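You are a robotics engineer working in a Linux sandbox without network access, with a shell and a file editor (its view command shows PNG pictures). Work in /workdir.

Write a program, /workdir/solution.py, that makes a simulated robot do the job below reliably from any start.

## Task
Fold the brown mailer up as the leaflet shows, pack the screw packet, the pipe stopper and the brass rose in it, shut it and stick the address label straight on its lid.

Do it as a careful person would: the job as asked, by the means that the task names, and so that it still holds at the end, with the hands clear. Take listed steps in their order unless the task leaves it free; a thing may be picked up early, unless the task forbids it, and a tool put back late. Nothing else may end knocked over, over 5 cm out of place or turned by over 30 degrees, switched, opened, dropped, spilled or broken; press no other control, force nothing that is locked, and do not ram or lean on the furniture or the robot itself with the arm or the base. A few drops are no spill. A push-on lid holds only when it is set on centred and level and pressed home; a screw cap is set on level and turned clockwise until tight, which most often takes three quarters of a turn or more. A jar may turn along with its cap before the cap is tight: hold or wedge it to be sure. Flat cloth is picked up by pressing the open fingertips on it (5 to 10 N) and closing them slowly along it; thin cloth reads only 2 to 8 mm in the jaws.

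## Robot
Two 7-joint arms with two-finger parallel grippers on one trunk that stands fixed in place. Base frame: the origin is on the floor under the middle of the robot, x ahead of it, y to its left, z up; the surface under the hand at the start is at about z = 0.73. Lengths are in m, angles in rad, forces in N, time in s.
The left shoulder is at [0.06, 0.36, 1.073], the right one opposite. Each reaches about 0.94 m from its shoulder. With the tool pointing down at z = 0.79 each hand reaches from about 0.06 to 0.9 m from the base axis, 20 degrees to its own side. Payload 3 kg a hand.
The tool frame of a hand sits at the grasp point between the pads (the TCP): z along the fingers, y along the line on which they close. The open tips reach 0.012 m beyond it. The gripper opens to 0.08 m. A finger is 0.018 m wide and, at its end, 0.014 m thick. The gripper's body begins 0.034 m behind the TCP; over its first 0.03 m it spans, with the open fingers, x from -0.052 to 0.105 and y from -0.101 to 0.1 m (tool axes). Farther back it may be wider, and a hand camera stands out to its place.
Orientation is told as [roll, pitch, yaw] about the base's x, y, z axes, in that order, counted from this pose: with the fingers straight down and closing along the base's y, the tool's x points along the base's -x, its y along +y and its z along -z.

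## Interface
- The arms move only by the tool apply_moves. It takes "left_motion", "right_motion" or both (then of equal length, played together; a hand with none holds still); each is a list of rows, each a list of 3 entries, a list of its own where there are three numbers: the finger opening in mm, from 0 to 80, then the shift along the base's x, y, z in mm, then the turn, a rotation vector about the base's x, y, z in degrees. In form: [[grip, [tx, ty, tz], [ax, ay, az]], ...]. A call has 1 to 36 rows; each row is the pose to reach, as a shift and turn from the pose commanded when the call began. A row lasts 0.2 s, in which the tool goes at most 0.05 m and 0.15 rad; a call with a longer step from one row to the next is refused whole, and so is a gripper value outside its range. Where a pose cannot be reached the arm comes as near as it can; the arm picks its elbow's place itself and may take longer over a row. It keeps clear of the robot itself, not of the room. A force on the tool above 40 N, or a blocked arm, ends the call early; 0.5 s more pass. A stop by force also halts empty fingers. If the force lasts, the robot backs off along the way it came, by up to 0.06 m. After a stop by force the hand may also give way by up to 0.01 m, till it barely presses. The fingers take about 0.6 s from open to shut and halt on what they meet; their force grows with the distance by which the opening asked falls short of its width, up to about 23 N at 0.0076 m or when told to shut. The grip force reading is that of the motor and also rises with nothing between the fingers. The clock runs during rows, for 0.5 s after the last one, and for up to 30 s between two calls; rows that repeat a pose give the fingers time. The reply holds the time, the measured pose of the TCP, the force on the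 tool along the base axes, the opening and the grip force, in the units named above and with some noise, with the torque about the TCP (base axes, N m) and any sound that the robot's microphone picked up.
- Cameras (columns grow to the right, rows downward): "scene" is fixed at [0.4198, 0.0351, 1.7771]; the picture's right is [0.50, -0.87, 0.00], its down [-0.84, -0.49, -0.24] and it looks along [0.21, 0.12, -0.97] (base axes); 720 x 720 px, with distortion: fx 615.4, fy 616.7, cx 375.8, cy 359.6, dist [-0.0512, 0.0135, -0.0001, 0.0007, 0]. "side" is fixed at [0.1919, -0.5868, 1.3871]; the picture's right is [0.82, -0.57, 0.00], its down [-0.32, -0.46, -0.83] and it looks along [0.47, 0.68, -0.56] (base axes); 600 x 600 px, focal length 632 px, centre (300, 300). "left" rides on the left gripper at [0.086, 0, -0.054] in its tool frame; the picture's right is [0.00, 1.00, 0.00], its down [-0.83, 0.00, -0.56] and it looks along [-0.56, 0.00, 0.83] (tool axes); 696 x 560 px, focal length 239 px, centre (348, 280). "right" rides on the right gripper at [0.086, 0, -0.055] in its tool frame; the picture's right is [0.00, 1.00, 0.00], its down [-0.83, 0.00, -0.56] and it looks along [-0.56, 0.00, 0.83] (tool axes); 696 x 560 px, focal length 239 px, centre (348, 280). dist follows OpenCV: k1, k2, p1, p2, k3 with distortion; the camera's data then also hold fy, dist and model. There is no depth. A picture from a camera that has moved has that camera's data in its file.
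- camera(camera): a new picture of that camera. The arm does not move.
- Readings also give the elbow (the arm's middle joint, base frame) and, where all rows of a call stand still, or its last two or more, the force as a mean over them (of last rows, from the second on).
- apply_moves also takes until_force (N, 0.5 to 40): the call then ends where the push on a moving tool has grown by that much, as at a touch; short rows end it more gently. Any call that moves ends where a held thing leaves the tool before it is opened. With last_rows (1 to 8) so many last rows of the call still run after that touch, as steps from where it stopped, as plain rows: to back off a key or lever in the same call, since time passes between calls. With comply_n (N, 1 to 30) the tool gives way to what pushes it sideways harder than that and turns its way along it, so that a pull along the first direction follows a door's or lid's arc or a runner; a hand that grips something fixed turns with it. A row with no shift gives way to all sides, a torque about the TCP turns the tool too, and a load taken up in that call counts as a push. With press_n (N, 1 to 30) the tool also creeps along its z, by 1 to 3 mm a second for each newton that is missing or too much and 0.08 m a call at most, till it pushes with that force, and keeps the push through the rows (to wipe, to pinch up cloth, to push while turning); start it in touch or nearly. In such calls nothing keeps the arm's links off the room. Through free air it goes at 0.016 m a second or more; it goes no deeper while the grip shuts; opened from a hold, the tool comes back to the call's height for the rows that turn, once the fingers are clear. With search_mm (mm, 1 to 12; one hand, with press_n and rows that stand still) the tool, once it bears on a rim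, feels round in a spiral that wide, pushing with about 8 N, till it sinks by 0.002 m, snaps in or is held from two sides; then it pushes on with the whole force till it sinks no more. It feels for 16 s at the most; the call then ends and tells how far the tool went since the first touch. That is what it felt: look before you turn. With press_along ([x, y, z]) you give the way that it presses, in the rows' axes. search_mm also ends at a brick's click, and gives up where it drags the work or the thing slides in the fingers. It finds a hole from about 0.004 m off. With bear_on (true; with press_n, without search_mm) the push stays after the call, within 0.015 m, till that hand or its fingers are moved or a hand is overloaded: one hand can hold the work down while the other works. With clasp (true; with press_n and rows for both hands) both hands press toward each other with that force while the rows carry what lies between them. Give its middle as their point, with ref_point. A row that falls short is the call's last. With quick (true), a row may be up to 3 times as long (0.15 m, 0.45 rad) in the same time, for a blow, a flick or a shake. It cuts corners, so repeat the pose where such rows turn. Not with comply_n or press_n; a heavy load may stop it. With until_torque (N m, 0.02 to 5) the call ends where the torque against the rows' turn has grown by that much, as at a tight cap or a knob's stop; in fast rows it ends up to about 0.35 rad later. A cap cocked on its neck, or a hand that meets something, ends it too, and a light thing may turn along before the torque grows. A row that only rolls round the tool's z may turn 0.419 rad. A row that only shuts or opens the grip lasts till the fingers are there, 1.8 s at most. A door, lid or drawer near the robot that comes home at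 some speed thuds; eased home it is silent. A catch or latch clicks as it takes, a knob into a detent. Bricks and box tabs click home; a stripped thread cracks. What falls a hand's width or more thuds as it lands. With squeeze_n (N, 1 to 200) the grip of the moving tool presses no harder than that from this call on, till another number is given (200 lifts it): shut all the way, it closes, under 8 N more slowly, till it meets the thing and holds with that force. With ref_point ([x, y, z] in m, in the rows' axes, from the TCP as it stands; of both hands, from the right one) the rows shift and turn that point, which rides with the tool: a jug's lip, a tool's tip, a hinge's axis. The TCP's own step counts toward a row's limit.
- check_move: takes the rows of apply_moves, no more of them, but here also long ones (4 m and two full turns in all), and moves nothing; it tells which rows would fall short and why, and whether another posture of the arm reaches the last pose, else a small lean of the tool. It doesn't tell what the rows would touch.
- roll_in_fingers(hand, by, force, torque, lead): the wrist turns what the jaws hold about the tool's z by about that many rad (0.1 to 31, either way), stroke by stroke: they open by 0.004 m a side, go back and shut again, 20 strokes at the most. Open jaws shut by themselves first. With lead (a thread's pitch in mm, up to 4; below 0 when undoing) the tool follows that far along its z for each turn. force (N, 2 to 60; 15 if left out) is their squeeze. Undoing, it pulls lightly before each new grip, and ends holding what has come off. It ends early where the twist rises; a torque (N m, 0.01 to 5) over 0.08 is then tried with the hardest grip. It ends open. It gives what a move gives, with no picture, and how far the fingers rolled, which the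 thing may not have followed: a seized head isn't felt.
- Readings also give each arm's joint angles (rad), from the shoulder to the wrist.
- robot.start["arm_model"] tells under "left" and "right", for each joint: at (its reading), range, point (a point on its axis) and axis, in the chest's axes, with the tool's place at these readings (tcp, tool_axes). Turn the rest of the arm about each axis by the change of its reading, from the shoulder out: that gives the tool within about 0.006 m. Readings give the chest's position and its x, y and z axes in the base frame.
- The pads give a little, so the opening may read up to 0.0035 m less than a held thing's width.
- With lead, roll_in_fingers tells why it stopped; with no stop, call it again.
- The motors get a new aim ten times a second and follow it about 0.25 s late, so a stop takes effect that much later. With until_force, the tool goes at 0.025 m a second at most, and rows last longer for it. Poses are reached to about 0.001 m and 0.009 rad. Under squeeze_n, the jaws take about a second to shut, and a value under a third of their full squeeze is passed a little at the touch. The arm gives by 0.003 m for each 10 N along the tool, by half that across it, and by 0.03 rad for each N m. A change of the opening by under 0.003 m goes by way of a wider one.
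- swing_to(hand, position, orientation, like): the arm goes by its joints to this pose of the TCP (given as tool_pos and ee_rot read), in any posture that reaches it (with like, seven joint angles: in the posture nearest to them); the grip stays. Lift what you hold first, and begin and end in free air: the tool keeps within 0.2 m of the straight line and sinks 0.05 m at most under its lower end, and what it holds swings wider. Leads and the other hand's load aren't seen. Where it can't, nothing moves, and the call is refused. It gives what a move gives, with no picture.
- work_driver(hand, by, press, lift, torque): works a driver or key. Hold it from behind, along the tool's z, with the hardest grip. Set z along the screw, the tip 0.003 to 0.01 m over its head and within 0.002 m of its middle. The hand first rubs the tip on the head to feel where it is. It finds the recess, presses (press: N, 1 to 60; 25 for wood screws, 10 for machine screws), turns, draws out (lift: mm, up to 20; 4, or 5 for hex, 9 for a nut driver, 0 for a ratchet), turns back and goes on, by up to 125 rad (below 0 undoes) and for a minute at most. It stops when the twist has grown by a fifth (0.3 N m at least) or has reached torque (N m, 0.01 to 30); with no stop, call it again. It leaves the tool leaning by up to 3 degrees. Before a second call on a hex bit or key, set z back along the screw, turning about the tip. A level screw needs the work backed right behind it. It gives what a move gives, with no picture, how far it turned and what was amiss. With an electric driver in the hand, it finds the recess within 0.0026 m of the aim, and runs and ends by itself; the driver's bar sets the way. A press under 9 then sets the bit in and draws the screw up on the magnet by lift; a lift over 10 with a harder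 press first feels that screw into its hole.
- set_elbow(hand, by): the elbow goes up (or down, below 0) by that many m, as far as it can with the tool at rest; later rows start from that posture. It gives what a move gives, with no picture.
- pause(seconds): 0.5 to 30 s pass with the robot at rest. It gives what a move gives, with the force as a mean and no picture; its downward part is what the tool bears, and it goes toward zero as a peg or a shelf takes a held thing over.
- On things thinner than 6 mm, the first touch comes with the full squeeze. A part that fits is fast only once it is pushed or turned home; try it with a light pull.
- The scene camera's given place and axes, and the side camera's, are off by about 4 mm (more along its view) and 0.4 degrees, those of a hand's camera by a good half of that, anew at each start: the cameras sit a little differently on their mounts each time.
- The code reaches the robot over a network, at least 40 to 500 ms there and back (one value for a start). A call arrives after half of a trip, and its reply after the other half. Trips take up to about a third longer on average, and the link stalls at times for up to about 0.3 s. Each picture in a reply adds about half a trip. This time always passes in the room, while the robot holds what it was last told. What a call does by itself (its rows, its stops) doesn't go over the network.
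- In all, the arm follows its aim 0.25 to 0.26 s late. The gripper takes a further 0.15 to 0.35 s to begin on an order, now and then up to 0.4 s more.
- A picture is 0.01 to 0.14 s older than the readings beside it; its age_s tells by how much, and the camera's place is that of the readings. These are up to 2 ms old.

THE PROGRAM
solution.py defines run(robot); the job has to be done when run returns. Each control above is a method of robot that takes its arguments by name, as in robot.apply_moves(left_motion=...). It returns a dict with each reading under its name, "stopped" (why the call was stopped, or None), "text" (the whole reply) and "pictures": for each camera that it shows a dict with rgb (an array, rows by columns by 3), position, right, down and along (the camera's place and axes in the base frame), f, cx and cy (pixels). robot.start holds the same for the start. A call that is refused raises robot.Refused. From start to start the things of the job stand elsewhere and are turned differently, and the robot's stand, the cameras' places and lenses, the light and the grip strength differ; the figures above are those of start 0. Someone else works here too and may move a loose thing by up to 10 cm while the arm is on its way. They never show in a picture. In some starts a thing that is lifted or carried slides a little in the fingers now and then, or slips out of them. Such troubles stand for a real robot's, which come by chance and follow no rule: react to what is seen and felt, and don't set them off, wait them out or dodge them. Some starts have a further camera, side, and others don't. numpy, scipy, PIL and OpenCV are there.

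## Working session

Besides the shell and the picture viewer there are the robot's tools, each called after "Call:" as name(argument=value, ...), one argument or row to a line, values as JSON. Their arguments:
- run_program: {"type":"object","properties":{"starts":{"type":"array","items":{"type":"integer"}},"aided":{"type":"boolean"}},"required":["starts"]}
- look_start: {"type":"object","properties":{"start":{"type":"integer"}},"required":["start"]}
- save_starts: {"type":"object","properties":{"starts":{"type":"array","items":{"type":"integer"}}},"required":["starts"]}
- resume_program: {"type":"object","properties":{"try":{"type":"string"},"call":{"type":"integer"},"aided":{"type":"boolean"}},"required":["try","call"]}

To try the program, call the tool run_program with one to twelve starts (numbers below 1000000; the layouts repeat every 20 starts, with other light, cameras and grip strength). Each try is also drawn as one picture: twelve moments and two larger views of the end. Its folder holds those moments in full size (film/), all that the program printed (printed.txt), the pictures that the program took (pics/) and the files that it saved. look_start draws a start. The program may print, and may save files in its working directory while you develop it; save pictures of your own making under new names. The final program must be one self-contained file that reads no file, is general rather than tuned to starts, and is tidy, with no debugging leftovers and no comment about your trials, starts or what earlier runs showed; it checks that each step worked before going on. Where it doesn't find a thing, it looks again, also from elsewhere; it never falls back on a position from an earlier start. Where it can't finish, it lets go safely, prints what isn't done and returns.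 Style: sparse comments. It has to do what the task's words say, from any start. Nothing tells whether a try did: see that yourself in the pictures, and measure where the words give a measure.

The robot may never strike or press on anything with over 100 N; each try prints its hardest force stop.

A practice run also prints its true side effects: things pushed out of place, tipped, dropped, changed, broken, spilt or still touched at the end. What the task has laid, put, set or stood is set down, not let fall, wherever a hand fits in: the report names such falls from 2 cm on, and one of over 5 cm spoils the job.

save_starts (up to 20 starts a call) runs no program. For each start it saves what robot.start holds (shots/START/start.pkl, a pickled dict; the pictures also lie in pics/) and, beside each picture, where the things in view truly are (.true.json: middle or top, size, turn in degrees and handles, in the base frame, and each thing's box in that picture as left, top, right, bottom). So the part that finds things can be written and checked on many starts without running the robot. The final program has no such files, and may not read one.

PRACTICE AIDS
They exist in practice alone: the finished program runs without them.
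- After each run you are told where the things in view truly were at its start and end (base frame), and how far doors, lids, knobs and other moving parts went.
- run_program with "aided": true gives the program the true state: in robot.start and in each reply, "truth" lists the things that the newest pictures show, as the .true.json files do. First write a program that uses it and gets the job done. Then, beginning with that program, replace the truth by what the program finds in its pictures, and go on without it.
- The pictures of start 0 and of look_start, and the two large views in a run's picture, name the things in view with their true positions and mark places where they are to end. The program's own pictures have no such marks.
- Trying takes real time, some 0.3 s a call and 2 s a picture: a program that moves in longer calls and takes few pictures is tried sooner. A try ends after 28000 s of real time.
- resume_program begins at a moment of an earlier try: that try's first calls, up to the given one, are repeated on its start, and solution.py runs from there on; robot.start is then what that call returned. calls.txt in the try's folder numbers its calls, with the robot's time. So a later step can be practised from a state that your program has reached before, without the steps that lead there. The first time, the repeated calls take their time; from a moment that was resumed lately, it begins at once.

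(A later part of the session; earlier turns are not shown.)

```bash
cd /workdir; cat dev/sight.py
```

```text
# ---------------------------------------------------------------- sight

def both_sides(half):
    return half + [(u, -v) for u, v in half[::-1]]


def blank():
    """Each panel: the one it hangs on, a point and the axis of that crease, and its outline when flat."""
    panels = {"floor": (None, (0, 0), X, both_sides([(-51.4, 88.2), (51.4, 88.2)])),
              "front wall": ("floor", (-51.4, 0), Y, both_sides([(-110.5, 85), (-51.4, 85)])),
              "back wall": ("floor", (51.4, 0), -Y, both_sides([(51.4, 85), (110.3, 85)])),
              "lid": ("back wall", (110.3, 0), -Y, both_sides([(110.3, 77), (210, 77)])),
              "tuck flap": ("lid", (210, 0), -Y, both_sides([(210, 73), (243, 73), (253, 70), (260, 63), (263, 53)]))}
    ear = [(54.5, 85), (108, 85), (107.5, 107), (93, 132.5), (54.5, 132.5)]
    wing = [(113, 77), (204, 77), (186.5, 127.5), (157, 127.5), (143, 119.5), (133, 111.5), (124, 102.5), (117, 92)]
    strip = lambda u0, v0, u1, v1: [(-u0, v0), (u0, v0), (u1, v1), (-u1, v1)]
    for h, s in SIDE.items():
        for name, parent, outline in (("front ear", "front wall", [(-u, v) for u, v in ear]), ("back ear", "back wall", ear),
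                                      ("lid wing", "lid", wing), ("outer wall", "floor", strip(53, 88.2, 53, 147.2)),
                                      ("wall top", h + " outer wall", strip(49, 147.2, 49, 154)),
                                      ("inner wall", h + " wall top", strip(49, 154, 46.3, 211.5))):
            panels[f"{h} {name}"] = parent, (0, outline[0][1] * s), X * s, [(u, v * s) for u, v in outline]
    return panels


class Net:
    """The mailer's shape. A state gives its x, y and yaw and each crease's angle; an inner wall's counts from the outer wall."""

    def __init__(self):
        self.panels = blank()
        self.outlines = [np.c_[p[3], np.full(len(p[3]), 1.5)] for p in self.panels.values()]
        self.map, marks = np.full((440, 390), -1, np.int16), []
        for k, P in enumerate(self.outlines):
            cv2.fillConvexPoly(self.map, np.int32(np.round(P[:, :2] + (120, 220))), k)
            for a, b in zip(P, np.roll(P, -1, 0)):
                length = np.linalg.norm(b - a)
                n = np.cross(b - a, Z) / length
                n *= np.sign(n @ (a - P.mean(0)))
                count = round(length / 5)
                marks += [(k, *(a + (b - a) * (i + 0.5) / count), *n) for i in range(count)]
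        marks = np.array(marks)
        self.owner, self.mark, self.normal = marks[:, 0].astype(int), marks[:, 1:4], marks[:, 4:]

    def frames(self, state):
        angle = dict(state)
        for h in HANDS:
            angle[h + " wall top"] = np.interp(state[h + " inner wall"], (0, 75, 180), (0, 52, 90))
            angle[h + " inner wall"] -= angle[h + " wall top"]
        T = {"floor": (rot(Z, state["yaw"]), V(state["x"], state["y"], BOARD_TOP))}
        for name, (parent, point, axis, _) in list(self.panels.items())[1:]:
            (R0, t0), R, p = T[parent], rot(axis, angle[name]), V(*point, 1.5)
            T[name] = R0 @ R, t0 + R0 @ (p - R @ p)
        return [np.array(a) for a in zip(*T.values())]

    def polygons(self, state):
        return [P @ R.T + t for P, R, t in zip(self.outlines, *self.frames(state))]

    def rim(self, state, view, marks):
        """Marks along the panels' edges: in the room, in the picture, and a step outward there."""
        R, t = (a[self.owner[marks]] for a in self.frames(state))
        p = np.einsum("nij,nj->ni", R, self.mark[marks]) + t
        n, face = np.einsum("nij,nj->ni", R, self.normal[marks]), R[:, :, 2]
        w = np.cross(np.cross(n, face), p - view.C)
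        w *= np.sign((w * n).sum(1, keepdims=True))
        p = p + 1.5 * face * np.sign((w * face).sum(1, keepdims=True))
        q = view.project(p)
        along = view.project(p + np.cross(n, face)) - q
        outward = along[:, ::-1] * (1, -1) / (np.linalg.norm(along, axis=1, keepdims=True) + 1e-9)
        return p, q, outward * np.sign((outward * (w @ view.R.T)[:, :2]).sum(1, keepdims=True))

    def hidden(self, state, eye, p):
        R, t = self.frames(state)
        a, b = np.einsum("kji,kj->ki", R, eye - t)[:, None], np.einsum("kji,knj->kni", R, p - t[:, None])
        share = (a[..., 2] - 1.5) / (a[..., 2] - b[..., 2] + 1e-9)
        hit = np.clip(a + (b - a) * share[..., None] + (120.5, 220.5, 0), 0, (389, 439, 0)).astype(int)
        inside = self.map[hit[..., 1], hit[..., 0]] == np.arange(len(R))[:, None]
        return (inside & (share > 0) & (share < 0.98)).any(0)


def sample(image, q):
    q = np.float32(np.clip(q, -9, 9999))
    return cv2.remap(image, q.reshape(len(q), -1, 2), None, cv2.INTER_LINEAR).reshape(q.shape[:-1])


class View:
    """A picture, with its colours judged against the board's."""

    def __init__(self, name, picture):
        rgb, self.name, self.f, self.c = picture["rgb"], name, picture["f"], V(picture["cx"], picture["cy"])
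        if "dist" in picture:
            K = lambda fy: V((self.f, 0, self.c[0]), (0, fy, self.c[1]), Z)
            rgb = cv2.undistort(rgb, K(picture["fy"]), np.array(picture["dist"]), None, K(self.f))
        self.given = 1000 * np.array(picture["position"]), V(picture["right"], picture["down"], picture["along"])
        self.C, self.R = self.given
        r, g, b = cv2.split(cv2.GaussianBlur(np.float32(rgb), (0, 0), 0.8) + 4)
        red, blue, teal = np.log(r / g), np.log(b / g), (-0.28, -0.05)
        for width in (0.2, 0.12, 0.1, 0.1):
            near = (np.hypot(red - teal[0], blue - teal[1]) < width) & (g > 30)
            if near.any():
                teal = np.median(red[near]), np.median(blue[near])
        self.red, self.blue = red - teal[0] - 0.31, blue - teal[1]
        self.light = np.log(g / (np.median(g[near]) if near.any() else 80))
        self.board = (self.red < -0.17) & (abs(self.blue) < 0.2)
        self.card = (self.red > 0.08) & (self.blue < -0.15) & (self.blue > -3.2 * self.red - 0.1)
        self.tone = r * math.exp(-teal[0] - 0.28) - g
        self.slope = [cv2.Sobel(self.light, cv2.CV_32F, *d) / 8 for d in ((1, 0), (0, 1))]

    def correct(self, error):
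        C, R = self.given
        self.C, self.R = C + error[:3] @ R, cv2.Rodrigues(np.radians(error[3:]))[0] @ R

    def project(self, P):
        q = (P - self.C) @ self.R.T
        return q[..., :2] / np.maximum(q[..., 2:], 10) * self.f + self.c - 0.5

    def cover(self, polygons, shrink=1):
        mask = np.zeros([n // shrink for n in self.light.shape], np.uint8)
        q = np.int32(((self.project(np.concatenate(polygons)) + 0.5) / shrink - 0.5) * 16)
        for outline in np.split(q, np.cumsum([len(P) for P in polygons])[:-1]):
            cv2.fillConvexPoly(mask, cv2.convexHull(outline), 1, shift=4)
        return mask

    def weigh(self, board):
        """Card counts only against the board, since the table is brown too."""
        self.over_board = self.cover([board]) > 0
        self.vote = np.float32(self.card & self.over_board) - self.board
        inner = np.float32(self.card & self.cover([0.94 * board + 0.06 * board.mean(0)])) - self.board
        self.coarse = cv2.resize(inner, [n // 2 for n in inner.shape[::-1]], interpolation=cv2.INTER_AREA)


def total(image, mask):
    return cv2.mean(image, mask)[0] * cv2.countNonZero(mask)


def climb(score, state, names, steps):
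    best = score(state)
    for step in steps:
        for _ in range(12):
            before = best
            for name in names:
                for d in (step, -step):
                    trial = {**state, name: state[name] + (d / 2 if name == "yaw" else d)}
                    merit = score(trial)
                    if merit > best:
                        best, state = merit, trial
            if best == before:
                break
    return state


def grid(reach, z):
    x, y = np.meshgrid(*[np.arange(-reach, reach + 1, 2)] * 2)
    return np.dstack([x, y, np.full(x.shape, z)])


def block(x, y, low, high):
    return V(*[(i * x, j * y, z) for i in (-1, 1) for j in (-1, 1) for z in (low, high)])


def lathe(*rings):
    return V(*[(r * cs(a)[0], r * cs(a)[1], z) for r, z in rings for a in range(0, 360, 20)])


# The stopper's foot mirrors the board, so that only its dome shows.
SHAPES = {"screw packet": block(26, 17, 0, 17), "brass rose": lathe((23, 0), (23, 7), (13, 17)),
          "pipe stopper": lathe((21, 8), (18, 12.5), (10, 16.5))}
POSE = ["x", "y", "yaw"]
CAMERAS = HANDS + ("scene",)


class Mailer:
    """What the cameras tell of the mailer and of the things around it."""

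    def __init__(self, A):
        self.A, self.net, self.views, self.latest, self.label_at = A, Net(), [], {}, None
        self.creases = [n for n in self.net.panels if n != "floor" and "top" not in n]
        self.angle = dict.fromkeys(POSE + self.creases, 0.0)
        self.error = {c: np.zeros(6) for c in CAMERAS}
        self.board = block(1, 1, BOARD_TOP, BOARD_TOP)
        self.locked, self.packed, self.slipped, self.heard = set(), set(), set(), dict.fromkeys(HANDS, 0)

    def shoot(self, *cameras):
        self.views = [View(c, self.A.call("camera", camera=c)["pictures"][c]) for c in cameras]
        self.prepare()
        for view in self.views:
            view.hands = view.cover(self.A.gripper("left") + self.A.gripper("right"))
            self.latest[view.name] = view

    def prepare(self):
        for view in self.views:
            view.correct(self.error[view.name])
            view.weigh(self.board)

    def find_board(self):
        P = grid(680, BOARD_TOP) + X * 550
        teal = sum(sample(np.float32(view.board), view.project(P)) for view in self.views) > 0.6
        patch = cv2.connectedComponents(cv2.morphologyEx(np.uint8(teal), cv2.MORPH_OPEN, np.ones((7, 7))))[1]
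        teal = (patch > 0) & (np.bincount(patch.ravel())[patch] > 4000)
        if teal.any():
            (x, y), size, turn = cv2.minAreaRect(np.float32(P[teal][:, :2]))
            self.middle = V(x, y, BOARD_TOP)
            corners = cv2.boxPoints(((x, y), np.subtract(size, 6), turn))
            self.board = np.c_[corners, np.full(4, BOARD_TOP)]
            self.prepare()
        return teal.any()

    def on_board(self, p):
        return p @ self.A.F.T + self.A.O - self.middle

    def overlap(self, state):
        polygons = self.net.polygons(state)
        return sum(total(view.coarse, view.cover(polygons, 2)) for view in self.views)

    def misfit(self, state):
        return 1 - self.overlap(state) / (1 + sum(np.maximum(view.coarse, 0).sum() for view in self.views))

    def contrast(self, state, name):
        """How well a panel's edges show where they should, against other card too."""
        marks, merit = self.net.owner == list(self.net.panels).index(name), 0
        for view in self.views:
            p, q, n = self.net.rim(state, view, marks)
            q = q[:, None] + n[:, None] * np.arange(-2, 2)[:, None]
            slope = abs(sum(sample(s, q) * n[:, i, None] for i, s in enumerate(view.slope))).max(1)
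            seen = ~self.net.hidden(state, view.C, p) & (sample(np.float32(view.card), q).max(1) > 0.5)
            merit += (np.minimum(slope / 0.08, 1) - 0.4) @ seen
        return merit

    def merit(self, state, names):
        return self.overlap(state) + 4 * sum(self.contrast(state, name) for name in names)

    def scan(self, state, name, likely, span):
        low, high = (0, 181) if "inner" in name else (-12, 113)
        angles = [a for a in likely + np.arange(-span, span + 1, 3) if low <= a <= high] or [likely]
        merit = lambda a: self.merit({**state, name: a}, [name]) - min(6 * abs(a - likely), 60)
        return {**state, name: max(angles, key=merit)}

    def search(self, state, reach):
        steps = np.arange(-reach, reach + 1, 30)
        trials = [{**state, "x": state["x"] + dx, "y": state["y"] + dy} for dx in steps for dy in steps]
        return climb(self.overlap, max(trials, key=self.overlap), POSE, (16, 8, 4))

    def settle(self, guess, loose, turned):
        state = guess
        for steps in ((8, 4), (4, 2)):
            state = climb(self.overlap, state, POSE, steps)
            for name in loose:
                state = self.scan(state, name, guess[name], 180 if name in turned else 24)
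        return state

    def matches(self, state, view, reach):
        """Pairs the marks on the model's outline with the nearby steps from card to board."""
        p, q, n = self.net.rim(state, view, slice(None))
        line = q[:, None] + n[:, None] * np.arange(-reach, reach + 0.1, 0.5)[:, None]
        fall = -np.gradient(sample(view.tone, line), axis=1)
        fall = np.maximum(0, fall - 0.5 * fall.max(1, keepdims=True)) + 1e-9
        edge = (line * fall[..., None]).sum(1) / fall.sum(1)[:, None]
        covered = np.float32(view.cover(self.net.polygons(state)))
        good = ((sample(covered, q + 1.3 * n) < 0.3) & (sample(view.vote, edge - 2 * n) > 0.7)
                & (sample(view.vote, edge + 3 * n) < -0.7))
        return good, edge[good], n[good]

    def refine(self, state, names, cameras=()):
        """Fits the outline to a fraction of a pixel, and with it the errors of these cameras' mounts."""
        guess = np.r_[[state[n] for n in names], np.zeros(6 * len(cameras))]
        doubt = np.r_[[20 if n in POSE else 3 for n in names],
                      [d * (1 + (c == "scene")) for c in cameras for d in (2, 2, 3, 0.2, 0.2, 0.2)]]

        def unpack(x):
            self.error.update(zip(cameras, x[len(names):].reshape(-1, 6)))
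            for view in self.views:
                view.correct(self.error[view.name])
            return {**state, **dict(zip(names, x))}

        def residuals(x):
            now = unpack(x)
            off = np.concatenate([((self.net.rim(now, view, good)[1] - edge) * n).sum(1)
                                  for view, (good, edge, n) in zip(self.views, pairs)])
            return np.r_[off / (1 + off ** 2) ** 0.35, (x - guess) / doubt]

        x = guess
        for reach in (9, 6, 4, 3) if cameras else (5, 3):
            pairs = [self.matches(unpack(x), view, reach) for view in self.views]
            x = least_squares(residuals, x, max_nfev=5).x
        return unpack(x)

    def adopt(self, state):
        self.angle = state
        self.A.frame(*(state[n] for n in POSE))

    def find(self):
        """Finds the flat blank, and calibrates the cameras on it from two places."""
        first = self.views = [View(c, self.A.robot.start["pictures"][c]) for c in CAMERAS]
        for tries in range(4):
            try:
                if self.find_board():
                    self.adopt(self.search({**self.angle, "x": self.middle[0], "y": self.middle[1]}, 210))
                    if self.misfit(self.angle) < 0.1 * tries:
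                        self.adopt(self.refine(self.angle, POSE, CAMERAS))
                        return self.find_board()
                    park(self.A, 150 + 25 * tries)
                else:
                    self.A.go({h: self.A.cmd(h) + V(-40, 60 * s, 20) for h, s in SIDE.items()}, hold=1)
            except Trouble:
                back_out(self.A)
            self.shoot(*CAMERAS)
            self.views += first * (tries == 0)
        raise Trouble("the flat mailer is not to be seen")

    def look(self, *hands, turned={}):
        """turned: the creases that may have moved, and the angles they were meant to take."""
        self.shoot(*hands, *["scene"] * (len(hands) == 2))
        before = {**self.angle, "x": self.A.O[0], "y": self.A.O[1], "yaw": self.A.yaw}
        leaning = [n for n in ("back wall", "lid", "front wall") if len(hands) == 2 and n not in turned]
        loose, guesses = list(turned) + leaning, [{**before, **turned}] + [before] * bool(turned)
        best = lambda states: max(states, key=lambda s: self.merit(s, turned))
        state = best([self.settle(g, loose, turned) for g in guesses])
        if self.misfit(state) > 0.12:
            state = best([state] + [self.settle(self.search(g, 120), loose, turned) for g in guesses])
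        fine = self.refine(state, POSE + [n for n in self.creases if n != "lid" or state[n] < 60])
        self.adopt({**state, **{n: fine[n] for n in POSE + loose}})

    def side_holds(self, h):
        if self.angle[h + " outer wall"] > 82 and self.heard[h] >= 3:
            self.locked.add(h)
            self.angle.update({h + " front ear": 89, h + " back ear": 89, h + " outer wall": 90, h + " inner wall": 180})
        return h in self.locked

    def locate(self, view, vote, shape, turns, around, reach, tilt=0):
        """How far from `around`, and how turned, a shape best covers the pixels that vote for it."""
        origin, plane = self.A.O + self.A.F @ around, self.A.F @ rot(Y, tilt)
        P = grid(reach + 44, shape[:, 2].mean())
        flat = sample(vote, view.project(P @ plane.T + origin))
        spot = cv2.blur(flat, (15, 15)) - cv2.blur(np.maximum(flat, 0), (45, 45))
        near = np.hypot(P[..., 0], P[..., 1]) < reach
        x, y, _ = P[near][spot[near].argmax()]
        body = lambda s, k=1: (shape * (k, k, 1) @ rot(Z, s["yaw"]).T + V(s["x"], s["y"], 0)) @ plane.T + origin
        score = lambda s: total(vote, view.cover([body(s)]))
        rough = [climb(score, {"x": x, "y": y, "yaw": yaw}, POSE[:2], (8, 4)) for yaw in turns]
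        s = climb(score, max(rough, key=score), POSE[:2 + (len(turns) > 1)], (8, 4, 2, 1, 0.5))
        area, mask = cv2.contourArea(cv2.convexHull(np.float32(view.project(body(s))))), view.cover([body(s)])
        beyond = total(np.maximum(vote, 0), view.cover([body(s, 1.5)]) & ~mask)
        if score(s) > 0.35 * area and beyond < 0.3 * area and math.hypot(s["x"], s["y"]) < reach:
            return V(s["x"], s["y"], 0), s["yaw"], mask, (score(s) - beyond) / area

    def items(self, around=V(100, 270, 0), reach=310):
        """The loose items' places in the left hand's newest picture, and the packet's turn."""
        view, found = self.latest["left"], {}
        free = cv2.dilate(view.cover(self.net.polygons(self.angle)) | view.hands, np.ones((7, 7))) == 0
        blue, yellow, inside = view.blue > 0.14, (view.blue < -0.3) & ~view.card, view.over_board
        warm, grey = yellow | view.card, ~(view.board | view.card | blue | yellow)
        for name, yes, no in (("screw packet", blue, view.board & (view.blue < 0.08) | warm),
                              ("brass rose", yellow | warm & inside, view.board | blue),
                              ("pipe stopper", grey & inside, ~grey & inside)):
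            turns = range(0, 180, 30) if name == "screw packet" else [0]
            seen = name not in self.packed and self.locate(view, (np.float32(yes) - no) * free, SHAPES[name], turns, around, reach)
            if seen:
                free &= cv2.dilate(seen[2], np.ones((5, 5))) == 0
                found[name] = around + seen[0], seen[1] if len(turns) > 1 else None
        return found

    def label(self, h, around, reach, tilt=0):
        """The label's offset from `around` and its turn, in that hand's newest picture."""
        view, finds = self.latest[h], []
        for shade in (-0.2,) if tilt else (0.4, 0.15, -0.1):
            white = ~view.board & ~view.card & (view.light > shade)
            vote = np.float32(np.where(white, view.over_board, -0.7)) * (view.hands == 0)
            finds.append(self.locate(view, vote, block(22, 40, 0, 0), (-30, 0, 30), around, reach, tilt))
        best = max((seen for seen in finds if seen and abs(seen[1]) < 45), key=lambda seen: seen[3], default=None)
        return best and best[:2]

    def label_on_feeder(self, h="right"):
        around = V(50, -340, 75)
        seen = self.label(h, around, 190)
        if seen:
            self.label_at = self.A.O + self.A.F @ (around + seen[0])
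            return around + seen[0], seen[1]
```

```bash
cd /workdir; sed -n 1,360p dev/steps.py
```

```text
# ---------------------------------------------------------------- folding

class Flap:
    """A panel that a closed, upright finger turns from outside its free edge."""

    def __init__(self, hinge, outward, length, half):
        self.H, self.n, self.L, self.half = V(*hinge, 0), V(*outward, 0), length, half
        self.edge = self.H + self.n * (length + half)

    def tip(self, angle, lap=12):
        c, s = cs(angle)
        if angle <= 90:
            return self.H + self.n * (self.L * c + 1.5 * s + self.half) + Z * (1.5 + self.L * s - lap)
        r = self.L - 12
        return self.H + self.n * (r * c + 1.5 * s + self.half) + Z * (1.5 + r * s - 1.5 * c)


def seat(A, h):
    """Brings the fingertips to about 1 mm over the board, without touching it."""
    for _ in range(6):
        z = A.at(h)[2]
        if z < 1.55:
            return
        if A.force(h)[2] > 7:
            raise Trouble("the finger came down on the card")
        A.go({h: A.cmd(h) - Z * min(0.7, (z - 1.15) * 0.6)}, step=0.35, hold=1)


def pry(A, h, f):
    """Lifts a flat panel by friction on its edge, so that it springs back with a gap under it."""
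    A.go({h: ease(f.edge + f.n * 7 + Z * 1.8, g=0) + [f.edge + f.n * d + Z * 1.8 for d in (4.5, 2.5)]}, hold=1)
    seat(A, h)
    A.go({h: [A.cmd(h)] * 5}, press_n=3, press_along=-f.n)
    seat(A, h)
    p = A.cmd(h)
    arc = [p + f.L * (f.n * (c - 1) + Z * s) for c, s in map(cs, (6, 16, 28, 40))]
    A.go({h: [p] * 7 + arc}, press_n=10, press_along=-f.n)


def stand_up(A, h, f, angle, lap=10):
    """Turns a panel from this angle to about 60 degrees."""
    p = f.edge + f.n * 4
    if angle < 8:
        pry(A, h, f)
    A.go({h: [p + Z * 35] + ease(p + Z * 2.4, g=0, heights=(18, 8, 4, 1.5, 0))}, step=20, hold=1)
    first = math.degrees(math.asin((lap + 2) / f.L))
    A.go({h: [p + Z * 2.4 - f.n * 4] * 5 + [f.tip(a, lap) for a in np.arange(first, 58, 3)]}, press_n=5, press_along=-f.n)


def raise_flap(A, M, name, f, o, spot, to):
    h, k = "right", "left"
    A.go({h: (f.edge + f.n * 3 + Z * 90, o, 0), k: (V(*spot, 90), out(k, 17), 76)})
    hold_down(A, k, spot, out(k, 17))
    M.look(h)
    if np.linalg.norm(A.at(k)[:2] - spot) > 8:
        raise Trouble("the mailer has moved")
    stand_up(A, h, f, M.angle[name])
    A.go({h: [f.tip(a) for a in range(65, to + 1, 5)]}, step=6, hold=1)
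    A.go({h: [f.tip(a) for a in range(to - 10, 40, -15)] + [f.tip(30) + f.n * 6 + Z * 60]}, step=15)
    A.go({k: lift_off(A, k)})


def crease_front(A, M):
    raise_flap(A, M, "front wall", Flap((-51.4, -28), (-1, 0), 59, 14), out("right"), (58, 50), 80)


def too_far(A):
    return next(du for du in range(200) if A.stretch("right", V(274 - du, -46, 0)) < REACH)


def draw_near(A, M):
    """Pulls the blank toward the robot by its creased front wall."""
    h, p, du = "right", V(-46.5, 0, 7), min(too_far(A) + 2, 92)
    A.go({h: [(V(-45, -120, 130), ori(0), 76), p + V(12, 0, 70)] + ease(p + X * 12)})
    A.go({h: p - X * du}, step=8, hold=1)
    A.shift(-du * A.F[:, 0])
    A.go({h: [p + X * 12, p + V(12, 0, 90), V(-35, -170, 120)]})


def pinch_front(A, M, k, other={}):
    """Takes hold of the front wall, coming in under the lid."""
    s, u = SIDE[k], -51.4 - sag(M.angle["front wall"], 42)
    A.go({k: [(V(-15, 170 * s, 125), ori(0), 34), V(-62, 60 * s, 85), (None, out(k, 15, -3)), V(u, 62 * s, 70)], **other})
    A.go({k: [V(u, 52 * s, 26), (V(-52, 52 * s, 26), None, 0)]}, step=15, hold=3)
    if not 1 < A.width(k) < 9:
        raise Trouble("the front wall was not gripped")


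def leave_front(A, k):
    s = SIDE[k]
    A.go({k: [(A.at(k), None, 30)] * 3 + [V(-55, 62 * s, 70), V(-62, 60 * s, 85), (None, ori(0)), V(-15, 170 * s, 125)]})


def misplacement(A, M):
    """How far the mailer should go, to be on the board and to leave the hands room by the feeder and the robot."""
    M.label_on_feeder()
    least_x, gap = ((0, 298), (425, 372), (450, 315))[len(M.locked)]
    dx = max(0, -115 - M.on_board(V(0, 0, 0))[0], least_x - A.O[0])
    dy = M.label_at[1] + gap - A.O[1]
    if len(M.locked) < 2:
        dy = max(dy, 0)
    if M.locked:
        dy = min([dy] + [max(0, p[1] - 125) for p, _ in M.items().values() if -95 < p[0] < 90 + dx])
    label = A.F.T @ (M.label_at - A.O)
    if len(M.locked) < 2 and label[1] - dy > -350:
        dx = min(dx, label[0] - 56)
    return V(dx, dy, -A.yaw * bool(M.locked))


def reposition(A, M):
    k, move = "left", misplacement(A, M)
    pinch_front(A, M, k)
    p = A.cmd(k)
    A.shift(move, move[2])
    A.go({k: (p, out(k, 15, -3)), "right": (V(20, -200, 160), out("right"))}, step=8, turn=2, hold=1)
    leave_front(A, k)


def crease_tuck(A, M):
    """Stands the tuck flap up as a handle for the back wall."""
    A.go({"right": (V(260, -120, 130), ori(0))})
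    raise_flap(A, M, "tuck flap", Flap((210, -44), (1, 0), 52.5, 9), ori(0), (86, 62), 115)


def on_wall(end, angle, r, lean):
    """A finger on the outside of the front (-1) or back (1) wall, r from its crease."""
    c, s = cs(angle)
    u, z = 51.4 + r * c + 1.5 * s + 9 * cs(lean)[0], 1.5 + r * s - 1.5 * c - 9 * cs(lean)[1]
    return V(end * u, -26, z), ori(0, end * lean), 0


def lift_back(A, h):
    """Pulls lid and back wall up by the tuck flap, taut, so that only the back crease bends."""
    def pose(a):
        c, s = cs(a)
        p = V(51.4 + (158.6 + min(1, a / 20)) * c, -26, 1.5 + 159.6 * s) + V(-cs(a / 8)[1], 0, cs(a / 8)[0]) * 14
        return p, out(h, 8, -a / 8)

    A.go({h: [(V(213, -26, 90), out(h, 8), 78)] + ease(V(213, -26, 15.5)) + [(*pose(0), 40), (None, None, 0)]}, hold=4)
    A.go({h: [pose(a) for a in (*range(4, 101, 4), 100, 100, *range(92, 55, -9))] + [(None, None, 80)]}, hold=3)
    A.go({h: A.cmd(h) + Z * 40})


def raise_walls(A, M):
    """Bends front and back wall so far over that they spring back to upright."""
    h, k = "right", "left"
    if M.angle["back wall"] < 25 and M.angle["tuck flap"] < 50:
        crease_tuck(A, M)
        park(A)
        M.look(*HANDS, turned={"tuck flap": 56})
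    A.go({k: (V(3, 172, 90), out(k, 15), 70)})
    hold_down(A, k, (3, 172), out(k, 15), 70, 25)
    if M.angle["back wall"] < 25:
        lift_back(A, h)
    else:
        A.go({h: V(205, -200, 185)})
    if M.angle["back wall"] < WALL_UP:
        f = Flap((51.4, -26), (1, 0), 158.6, 9)
        A.go({h: [(V(205, -26, 185), ori(0), 0), V(205, -26, 95)]})
        A.go({h: [f.tip(a, 16) for a in range(42, 91, 4)]
              + [on_wall(1, 90 + 35 * t, 142 - 22 * t, 30 * t) for t in np.linspace(0, 1, 8)]}, step=15, hold=1)
        A.go({h: on_wall(1, 130, 44, 30)}, step=8, hold=1)
        A.go({h: [on_wall(1, a, 44, 30) for a in (140, 147, 152)]}, step=2, hold=2)
        A.dwell(8)
        back = (135, 48, 30), (125, 120, 30), (100, 140, 10), (70, 150, 0)
        A.go({h: [on_wall(1, *w) for w in back] + [V(130, -26, 200)]}, step=15)
    if M.angle["front wall"] < WALL_UP:
        f = Flap((-51.4, -26), (-1, 0), 59, 9)
        A.go({h: [V(*A.cmd(h)[:2], 205), (V(-35, -26, 205), ori(0), 0), V(-120, -26, 110), V(-120, -26, 25)]})
        A.go({h: [f.tip(a) for a in range(30, 91, 5)] + [on_wall(-1, a, 46, (a - 90) / 5) for a in range(100, 141, 10)]},
             step=10, hold=1)
        A.go({h: [on_wall(-1, a, 46, 10) for a in (147, 153)]}, step=2, hold=2)
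        A.dwell(8)
        A.go({h: [f.tip(a) for a in (140, 120, 100, 80)] + [(V(-90, -26, 130), ori(0))]}, step=15)
    A.go({k: lift_off(A, k), h: [A.cmd(h), V(max(-40, A.cmd(h)[0]), -190, A.cmd(h)[2])]})


# For the front (-1) and back (1) ear: its angle, and then the hand's yaw, two leans, height and distance from the crease.
# The finger rises as the ear comes in, so that the ear's corner does not catch on the floor.
EAR_WAY = {-1: ((0, 45, 70, 100, 120), (-45, -45, -32, -9, 0), (-7, -6, -5, -6, -7), (6, 14, 16, 12, 0), (10, 12, 20, 31, 28),
                (39, 40, 39, 34, 36)),
           1: ((0, 40, 80, 120), (-90, -70, -35, 0), (0, -6, -9, -13), (26, 26, 18, 3), (13, 14, 25, 28), (46, 40, 37, 37))}


def on_ear(s, end, angle, gap=0):
    """A finger low on the ear's outside; at the back it is one of the open jaws, to stay under the wing."""
    c, n = cs(angle)
    along, inward = V(-end * n, s * c, 0), V(-end * c, -s * n, 0)
    yaw, du, dv, z, r = (np.interp(angle, EAR_WAY[end][0], k) for k in EAR_WAY[end][1:])
    o = ori(yaw * s, du, dv * s)
    x, y = mat(o).T[:2]
    g, half = (80 if angle < 8 else 66 if angle < 22 else 52, 7) if end > 0 else (0, 14)
    corner = 9 * x * math.tanh(5 * x @ inward) + half * y * math.tanh(5 * y @ inward)
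    off = 1.5 + gap + 9 * abs(x @ inward) + half * abs(y @ inward)
    p = V(end * 53, 85 * s, z) + (r - corner @ along) * along - off * inward
    return p - y * s * (g / 2 + 7) * (end > 0), o, g


def sag(wall, z):
    """How far a wall at this angle leans out at height z."""
    return z * math.tan(math.radians(np.clip(90 - wall, 0, 32)))


def fold_ear(A, h, end, wall):
    s = SIDE[h]
    p, o, g = on_ear(s, end, 0, 8)
    q = p + X * end * sag(wall, 38)
    if end > 0:
        A.go({h: [(V(10, 180 * s, 110), o, g), p + V(-16, 45 * s, 60), p + V(-16, 19 * s, 2), q + Y * 17 * s, q]})
    else:
        A.go({h: [(p + V(25, 35 * s, 65), o * V(1, 0, 1), g), q + V(-3, 30 * s, 15), (q, o)]})
    A.go({h: [on_ear(s, end, a) for a in range(0, 101, 5)]}, step=10, hold=1)
    if np.linalg.norm(A.force(h)) > 14:
        raise Trouble("the ear has caught")
    A.go({h: [on_ear(s, end, a) for a in range(105, 161, 5)]}, step=10, hold=1)
    A.dwell(2.5)
    A.go({h: [on_ear(s, end, a) for a in range(145, 89, -15)] + [V(-5, 95 * s, 85), (V(0, 125 * s, 90), ori(-30 * s))]}, step=20)


def square_walls(A, M, h):
    """Pushes back and front wall upright again."""
    s, u = SIDE[h], max(75, 51.4 + sag(M.angle["back wall"], 130))
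    A.go({h: [(V(10, 170 * s, 150), out(h, 22), 78), V(u, 160 * s, 125), V(u, 112 * s, 115), V(6, 112 * s, 115)]},
         step=15, hold=1)
    A.go({h: [V(30, 112 * s, 115), V(30, 160 * s, 130), (V(-30, 140 * s, 100), out(h, 10), 0), V(-100, 70 * s, 80),
              V(-100, 60 * s, 42), V(-64, 60 * s, 42)]}, step=15, hold=1)
    A.go({h: [V(-90, 60 * s, 45), V(-90, 70 * s, 80), V(0, 170 * s, 110)]})


def fold_ears(A, M, h):
    k, spot = OTHER[h], (0, -162 * SIDE[h])
    A.go({k: (V(*spot, 130), out(k, 12), 70), h: (V(10, 180 * SIDE[h], 130), out(h), 0)})
    hold_down(A, k, spot, out(k, 12), 70)
    if M.angle[h + " back ear"] < EAR_IN:
        fold_ear(A, h, 1, M.angle["back wall"])
    if M.angle[h + " front ear"] < EAR_IN:
        fold_ear(A, h, -1, min(M.angle["front wall"], 80))
    if h == "right":
        square_walls(A, M, h)
    A.go({k: lift_off(A, k)})


def crease_inner(A, M, h):
    s = SIDE[h]
    items = [p for p, _ in M.items().values()]
    u = max((-22, 22, 0, -30, 30, -38, 38), key=lambda u: min([48] + [np.linalg.norm(p - V(u, 228 * s, 0)) for p in items]))
    f = Flap((u, 150.6 * s), (0, s), 58.9 if u else 61.9, 14)
    A.go({h: [(f.edge + f.n * 7 + Z * 75, ori(0, 8), 0), (f.edge + f.n * 7 + Z * 35, ori(0))]})
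    stand_up(A, h, f, 0, lap=3)
    over = lambda a, t: f.tip(a) + X * (-10 - u) * min(1, t)
    A.go({h: [over(a, (a - 60) / 45) for a in range(65, 131, 5)]}, step=6, hold=1)
    A.dwell(4)
    A.go({h: [over(a, 1) for a in (110, 90, 70)] + [V(-10, 200 * s, 80), (V(-10, 170 * s, 100), None, 76)]}, step=15, hold=1)


def lift_outer(A, h):
    s = SIDE[h]
    at = lambda a: V(-8, s * (88.2 + 65.5 * cs(a)[0]), 30 + 65 * cs(a)[1])
    A.go({h: [(V(-10, 158 * s, 85), ori(0), 76), at(0) + Y * s * 5, (at(0), None, 30), (None, None, 0)]}, step=15, hold=3)
    if A.width(h) < 1:
        raise Trouble("the inner wall was not gripped")
    A.go({h: [at(a) for a in range(5, 86, 5)]}, hold=10)
    A.go({h: [at(a) for a in (75, 65, 55, 45)] + [(None, None, 62)]}, hold=2)
    A.go({h: [A.cmd(h) + Z * 45, (V(-10, 190 * s, 125), None, 76)]}, hold=1)


def roll_in(A, h):
    """The inner finger pushes the outer wall up, till the inner wall drops over the ears between the jaws."""
    s = SIDE[h]

    def jaws(v, z, g, lean=0):
        c, n = cs(lean)
        u, du = (np.interp(v, (91, 140, 235), k) for k in ((-10, -14, -18), (-3, 6, 12)))
        return V(u, s * (v - g / 2 * c), z + g / 2 * n), ori(0, du, s * lean), g

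    # The full lean comes only once the gripper's body is past the feeder.
    A.go({h: [jaws(241, 105, 62, 14), jaws(241, 63, 62, 14)]})
    A.go({h: [jaws(v, z, 62, lean) for v, z, lean in ((200, 63, 14), (160, 42, 30), (140, 42, 30))]}, step=8, hold=1)
    A.go({h: jaws(91, 45, 56, 30)}, step=5, hold=1)
    A.go({h: [jaws(91, *w) for w in ((41, 54, 21), (36, 49, 15), (32, 43, 10), (28, 37, 5))]}, step=4, hold=1)
    A.go({h: [jaws(91, 24, g) for g in (31, 31, 25, 19)]}, step=4, hold=2)


def press_ridge(A, h):
    """Presses with the gripper's body, setting it on with loose jaws so that their friction takes little of the push."""
    A.go({h: [A.at(h)] + [(None, None, 13)] * 3})
    for push in (8, 32):
        for _ in range(6):
            if A.force(h)[2] < push - 2:
                A.go({h: A.cmd(h) - Z * min(4, (push - A.force(h)[2]) * 0.28)}, step=1.3, hold=2)
        A.go({h: (None, None, 7.5)}, hold=4)


def lock_side(A, M, h):
    """Rolls a side over the ears and presses its tab into the slot."""
    s, k = SIDE[h], OTHER[h]
    outer, inner = h + " outer wall", h + " inner wall"
    ready = V(-10, 200 * s, 130), ori(0, 6), 62
    if k in M.locked:
        pinch_front(A, M, k, {h: ready})
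        for _ in range(2):
            bear_down(A, k, Z * 14)
    else:
        A.go({h: ready, k: (V(-5, -168 * s, 130), out(k, 12), 70)})
        hold_down(A, k, (-5, -168 * s), out(k, 12), 70, 22)
    M.look(h)
    if M.angle[outer] < 22:
        if M.angle[inner] < 55:
            crease_inner(A, M, h)
            M.look(h, turned={inner: 72})
        lift_outer(A, h)
    clicks = A.clicks
    if M.angle[outer] < 75:
        roll_in(A, h)
    else:
        A.go({h: [(V(-12, 85 * s, 90), ori(0, -3), 45), V(-12, 85 * s, 24)]}, step=15)
    if k not in M.locked:
        A.go({k: lift_off(A, k)})
    A.go({h: (V(-12, 85 * s, 24), None, 0)}, hold=12)
    if A.width(h) > 20:
        raise Trouble("the inner wall has jammed")
    A.go({h: (V(-5, 85.5 * s, 22), ori(0), 7.5)}, hold=3)
    if k not in M.locked:
        A.go({k: V(0, -180 * s, 110)})
        square_walls(A, M, k)
        A.go({k: (V(0, -168 * s, 90), out(k, 12), 50)})
        hold_down(A, k, (0, -168 * s), out(k, 12), 50, 20)
    for _ in range(3):
        if A.at(h)[2] > SEATED:
            press_ridge(A, h)
    A.go({h: [A.at(h) + Z] + [(None, None, 36)] * 4 + [V(-15, 85 * s, 80), V(-15, 110 * s, 105), V(0, 200 * s, 130)]}, step=25)
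    if k in M.locked:
        leave_front(A, k)
    else:
        A.go({k: lift_off(A, k)})
    M.heard[h] += 1 + 2 * (A.clicks > clicks)


# ---------------------------------------------------------------- packing

# Width between the jaws, and place in the box.
ITEMS = {"brass rose": (46, (-14, -25)), "pipe stopper": (42, (-14, 26)), "screw packet": (52, (15, 0))}


def room(M, p, yaw, others):
    """How far the hand over p keeps from the box, the leaflet and the other items."""
    R = rot(Z, yaw)
    body = [(x, y) for x in (-25, 25) for y in range(-101, 102, 25)] + [(52, 0), (-75, 0), (-113, 0)]
    body = p + np.c_[body, np.zeros(len(body))] @ R.T
    outside = lambda q, lo, hi: np.linalg.norm(np.maximum(0, np.maximum(lo - q, q - hi))[:, :2], axis=1).min()
    gaps = [outside(body, V(-62, -130, 0), V(58, 130, 0)), outside(M.on_board(body), V(240, -230, 0), V(900, 230, 0))]
    return min(gaps + [np.linalg.norm(p + R @ Y * y - q) - 42 for q in others for y in (-46, 46)])


def survey_items(A, M):
    for place in (V(30, 270, 170), V(140, 300, 190), V(-30, 330, 200), V(100, 220, 150)):
        A.go({"left": (place, out("left"), 80)}, hold=1)
        M.look("left")
```

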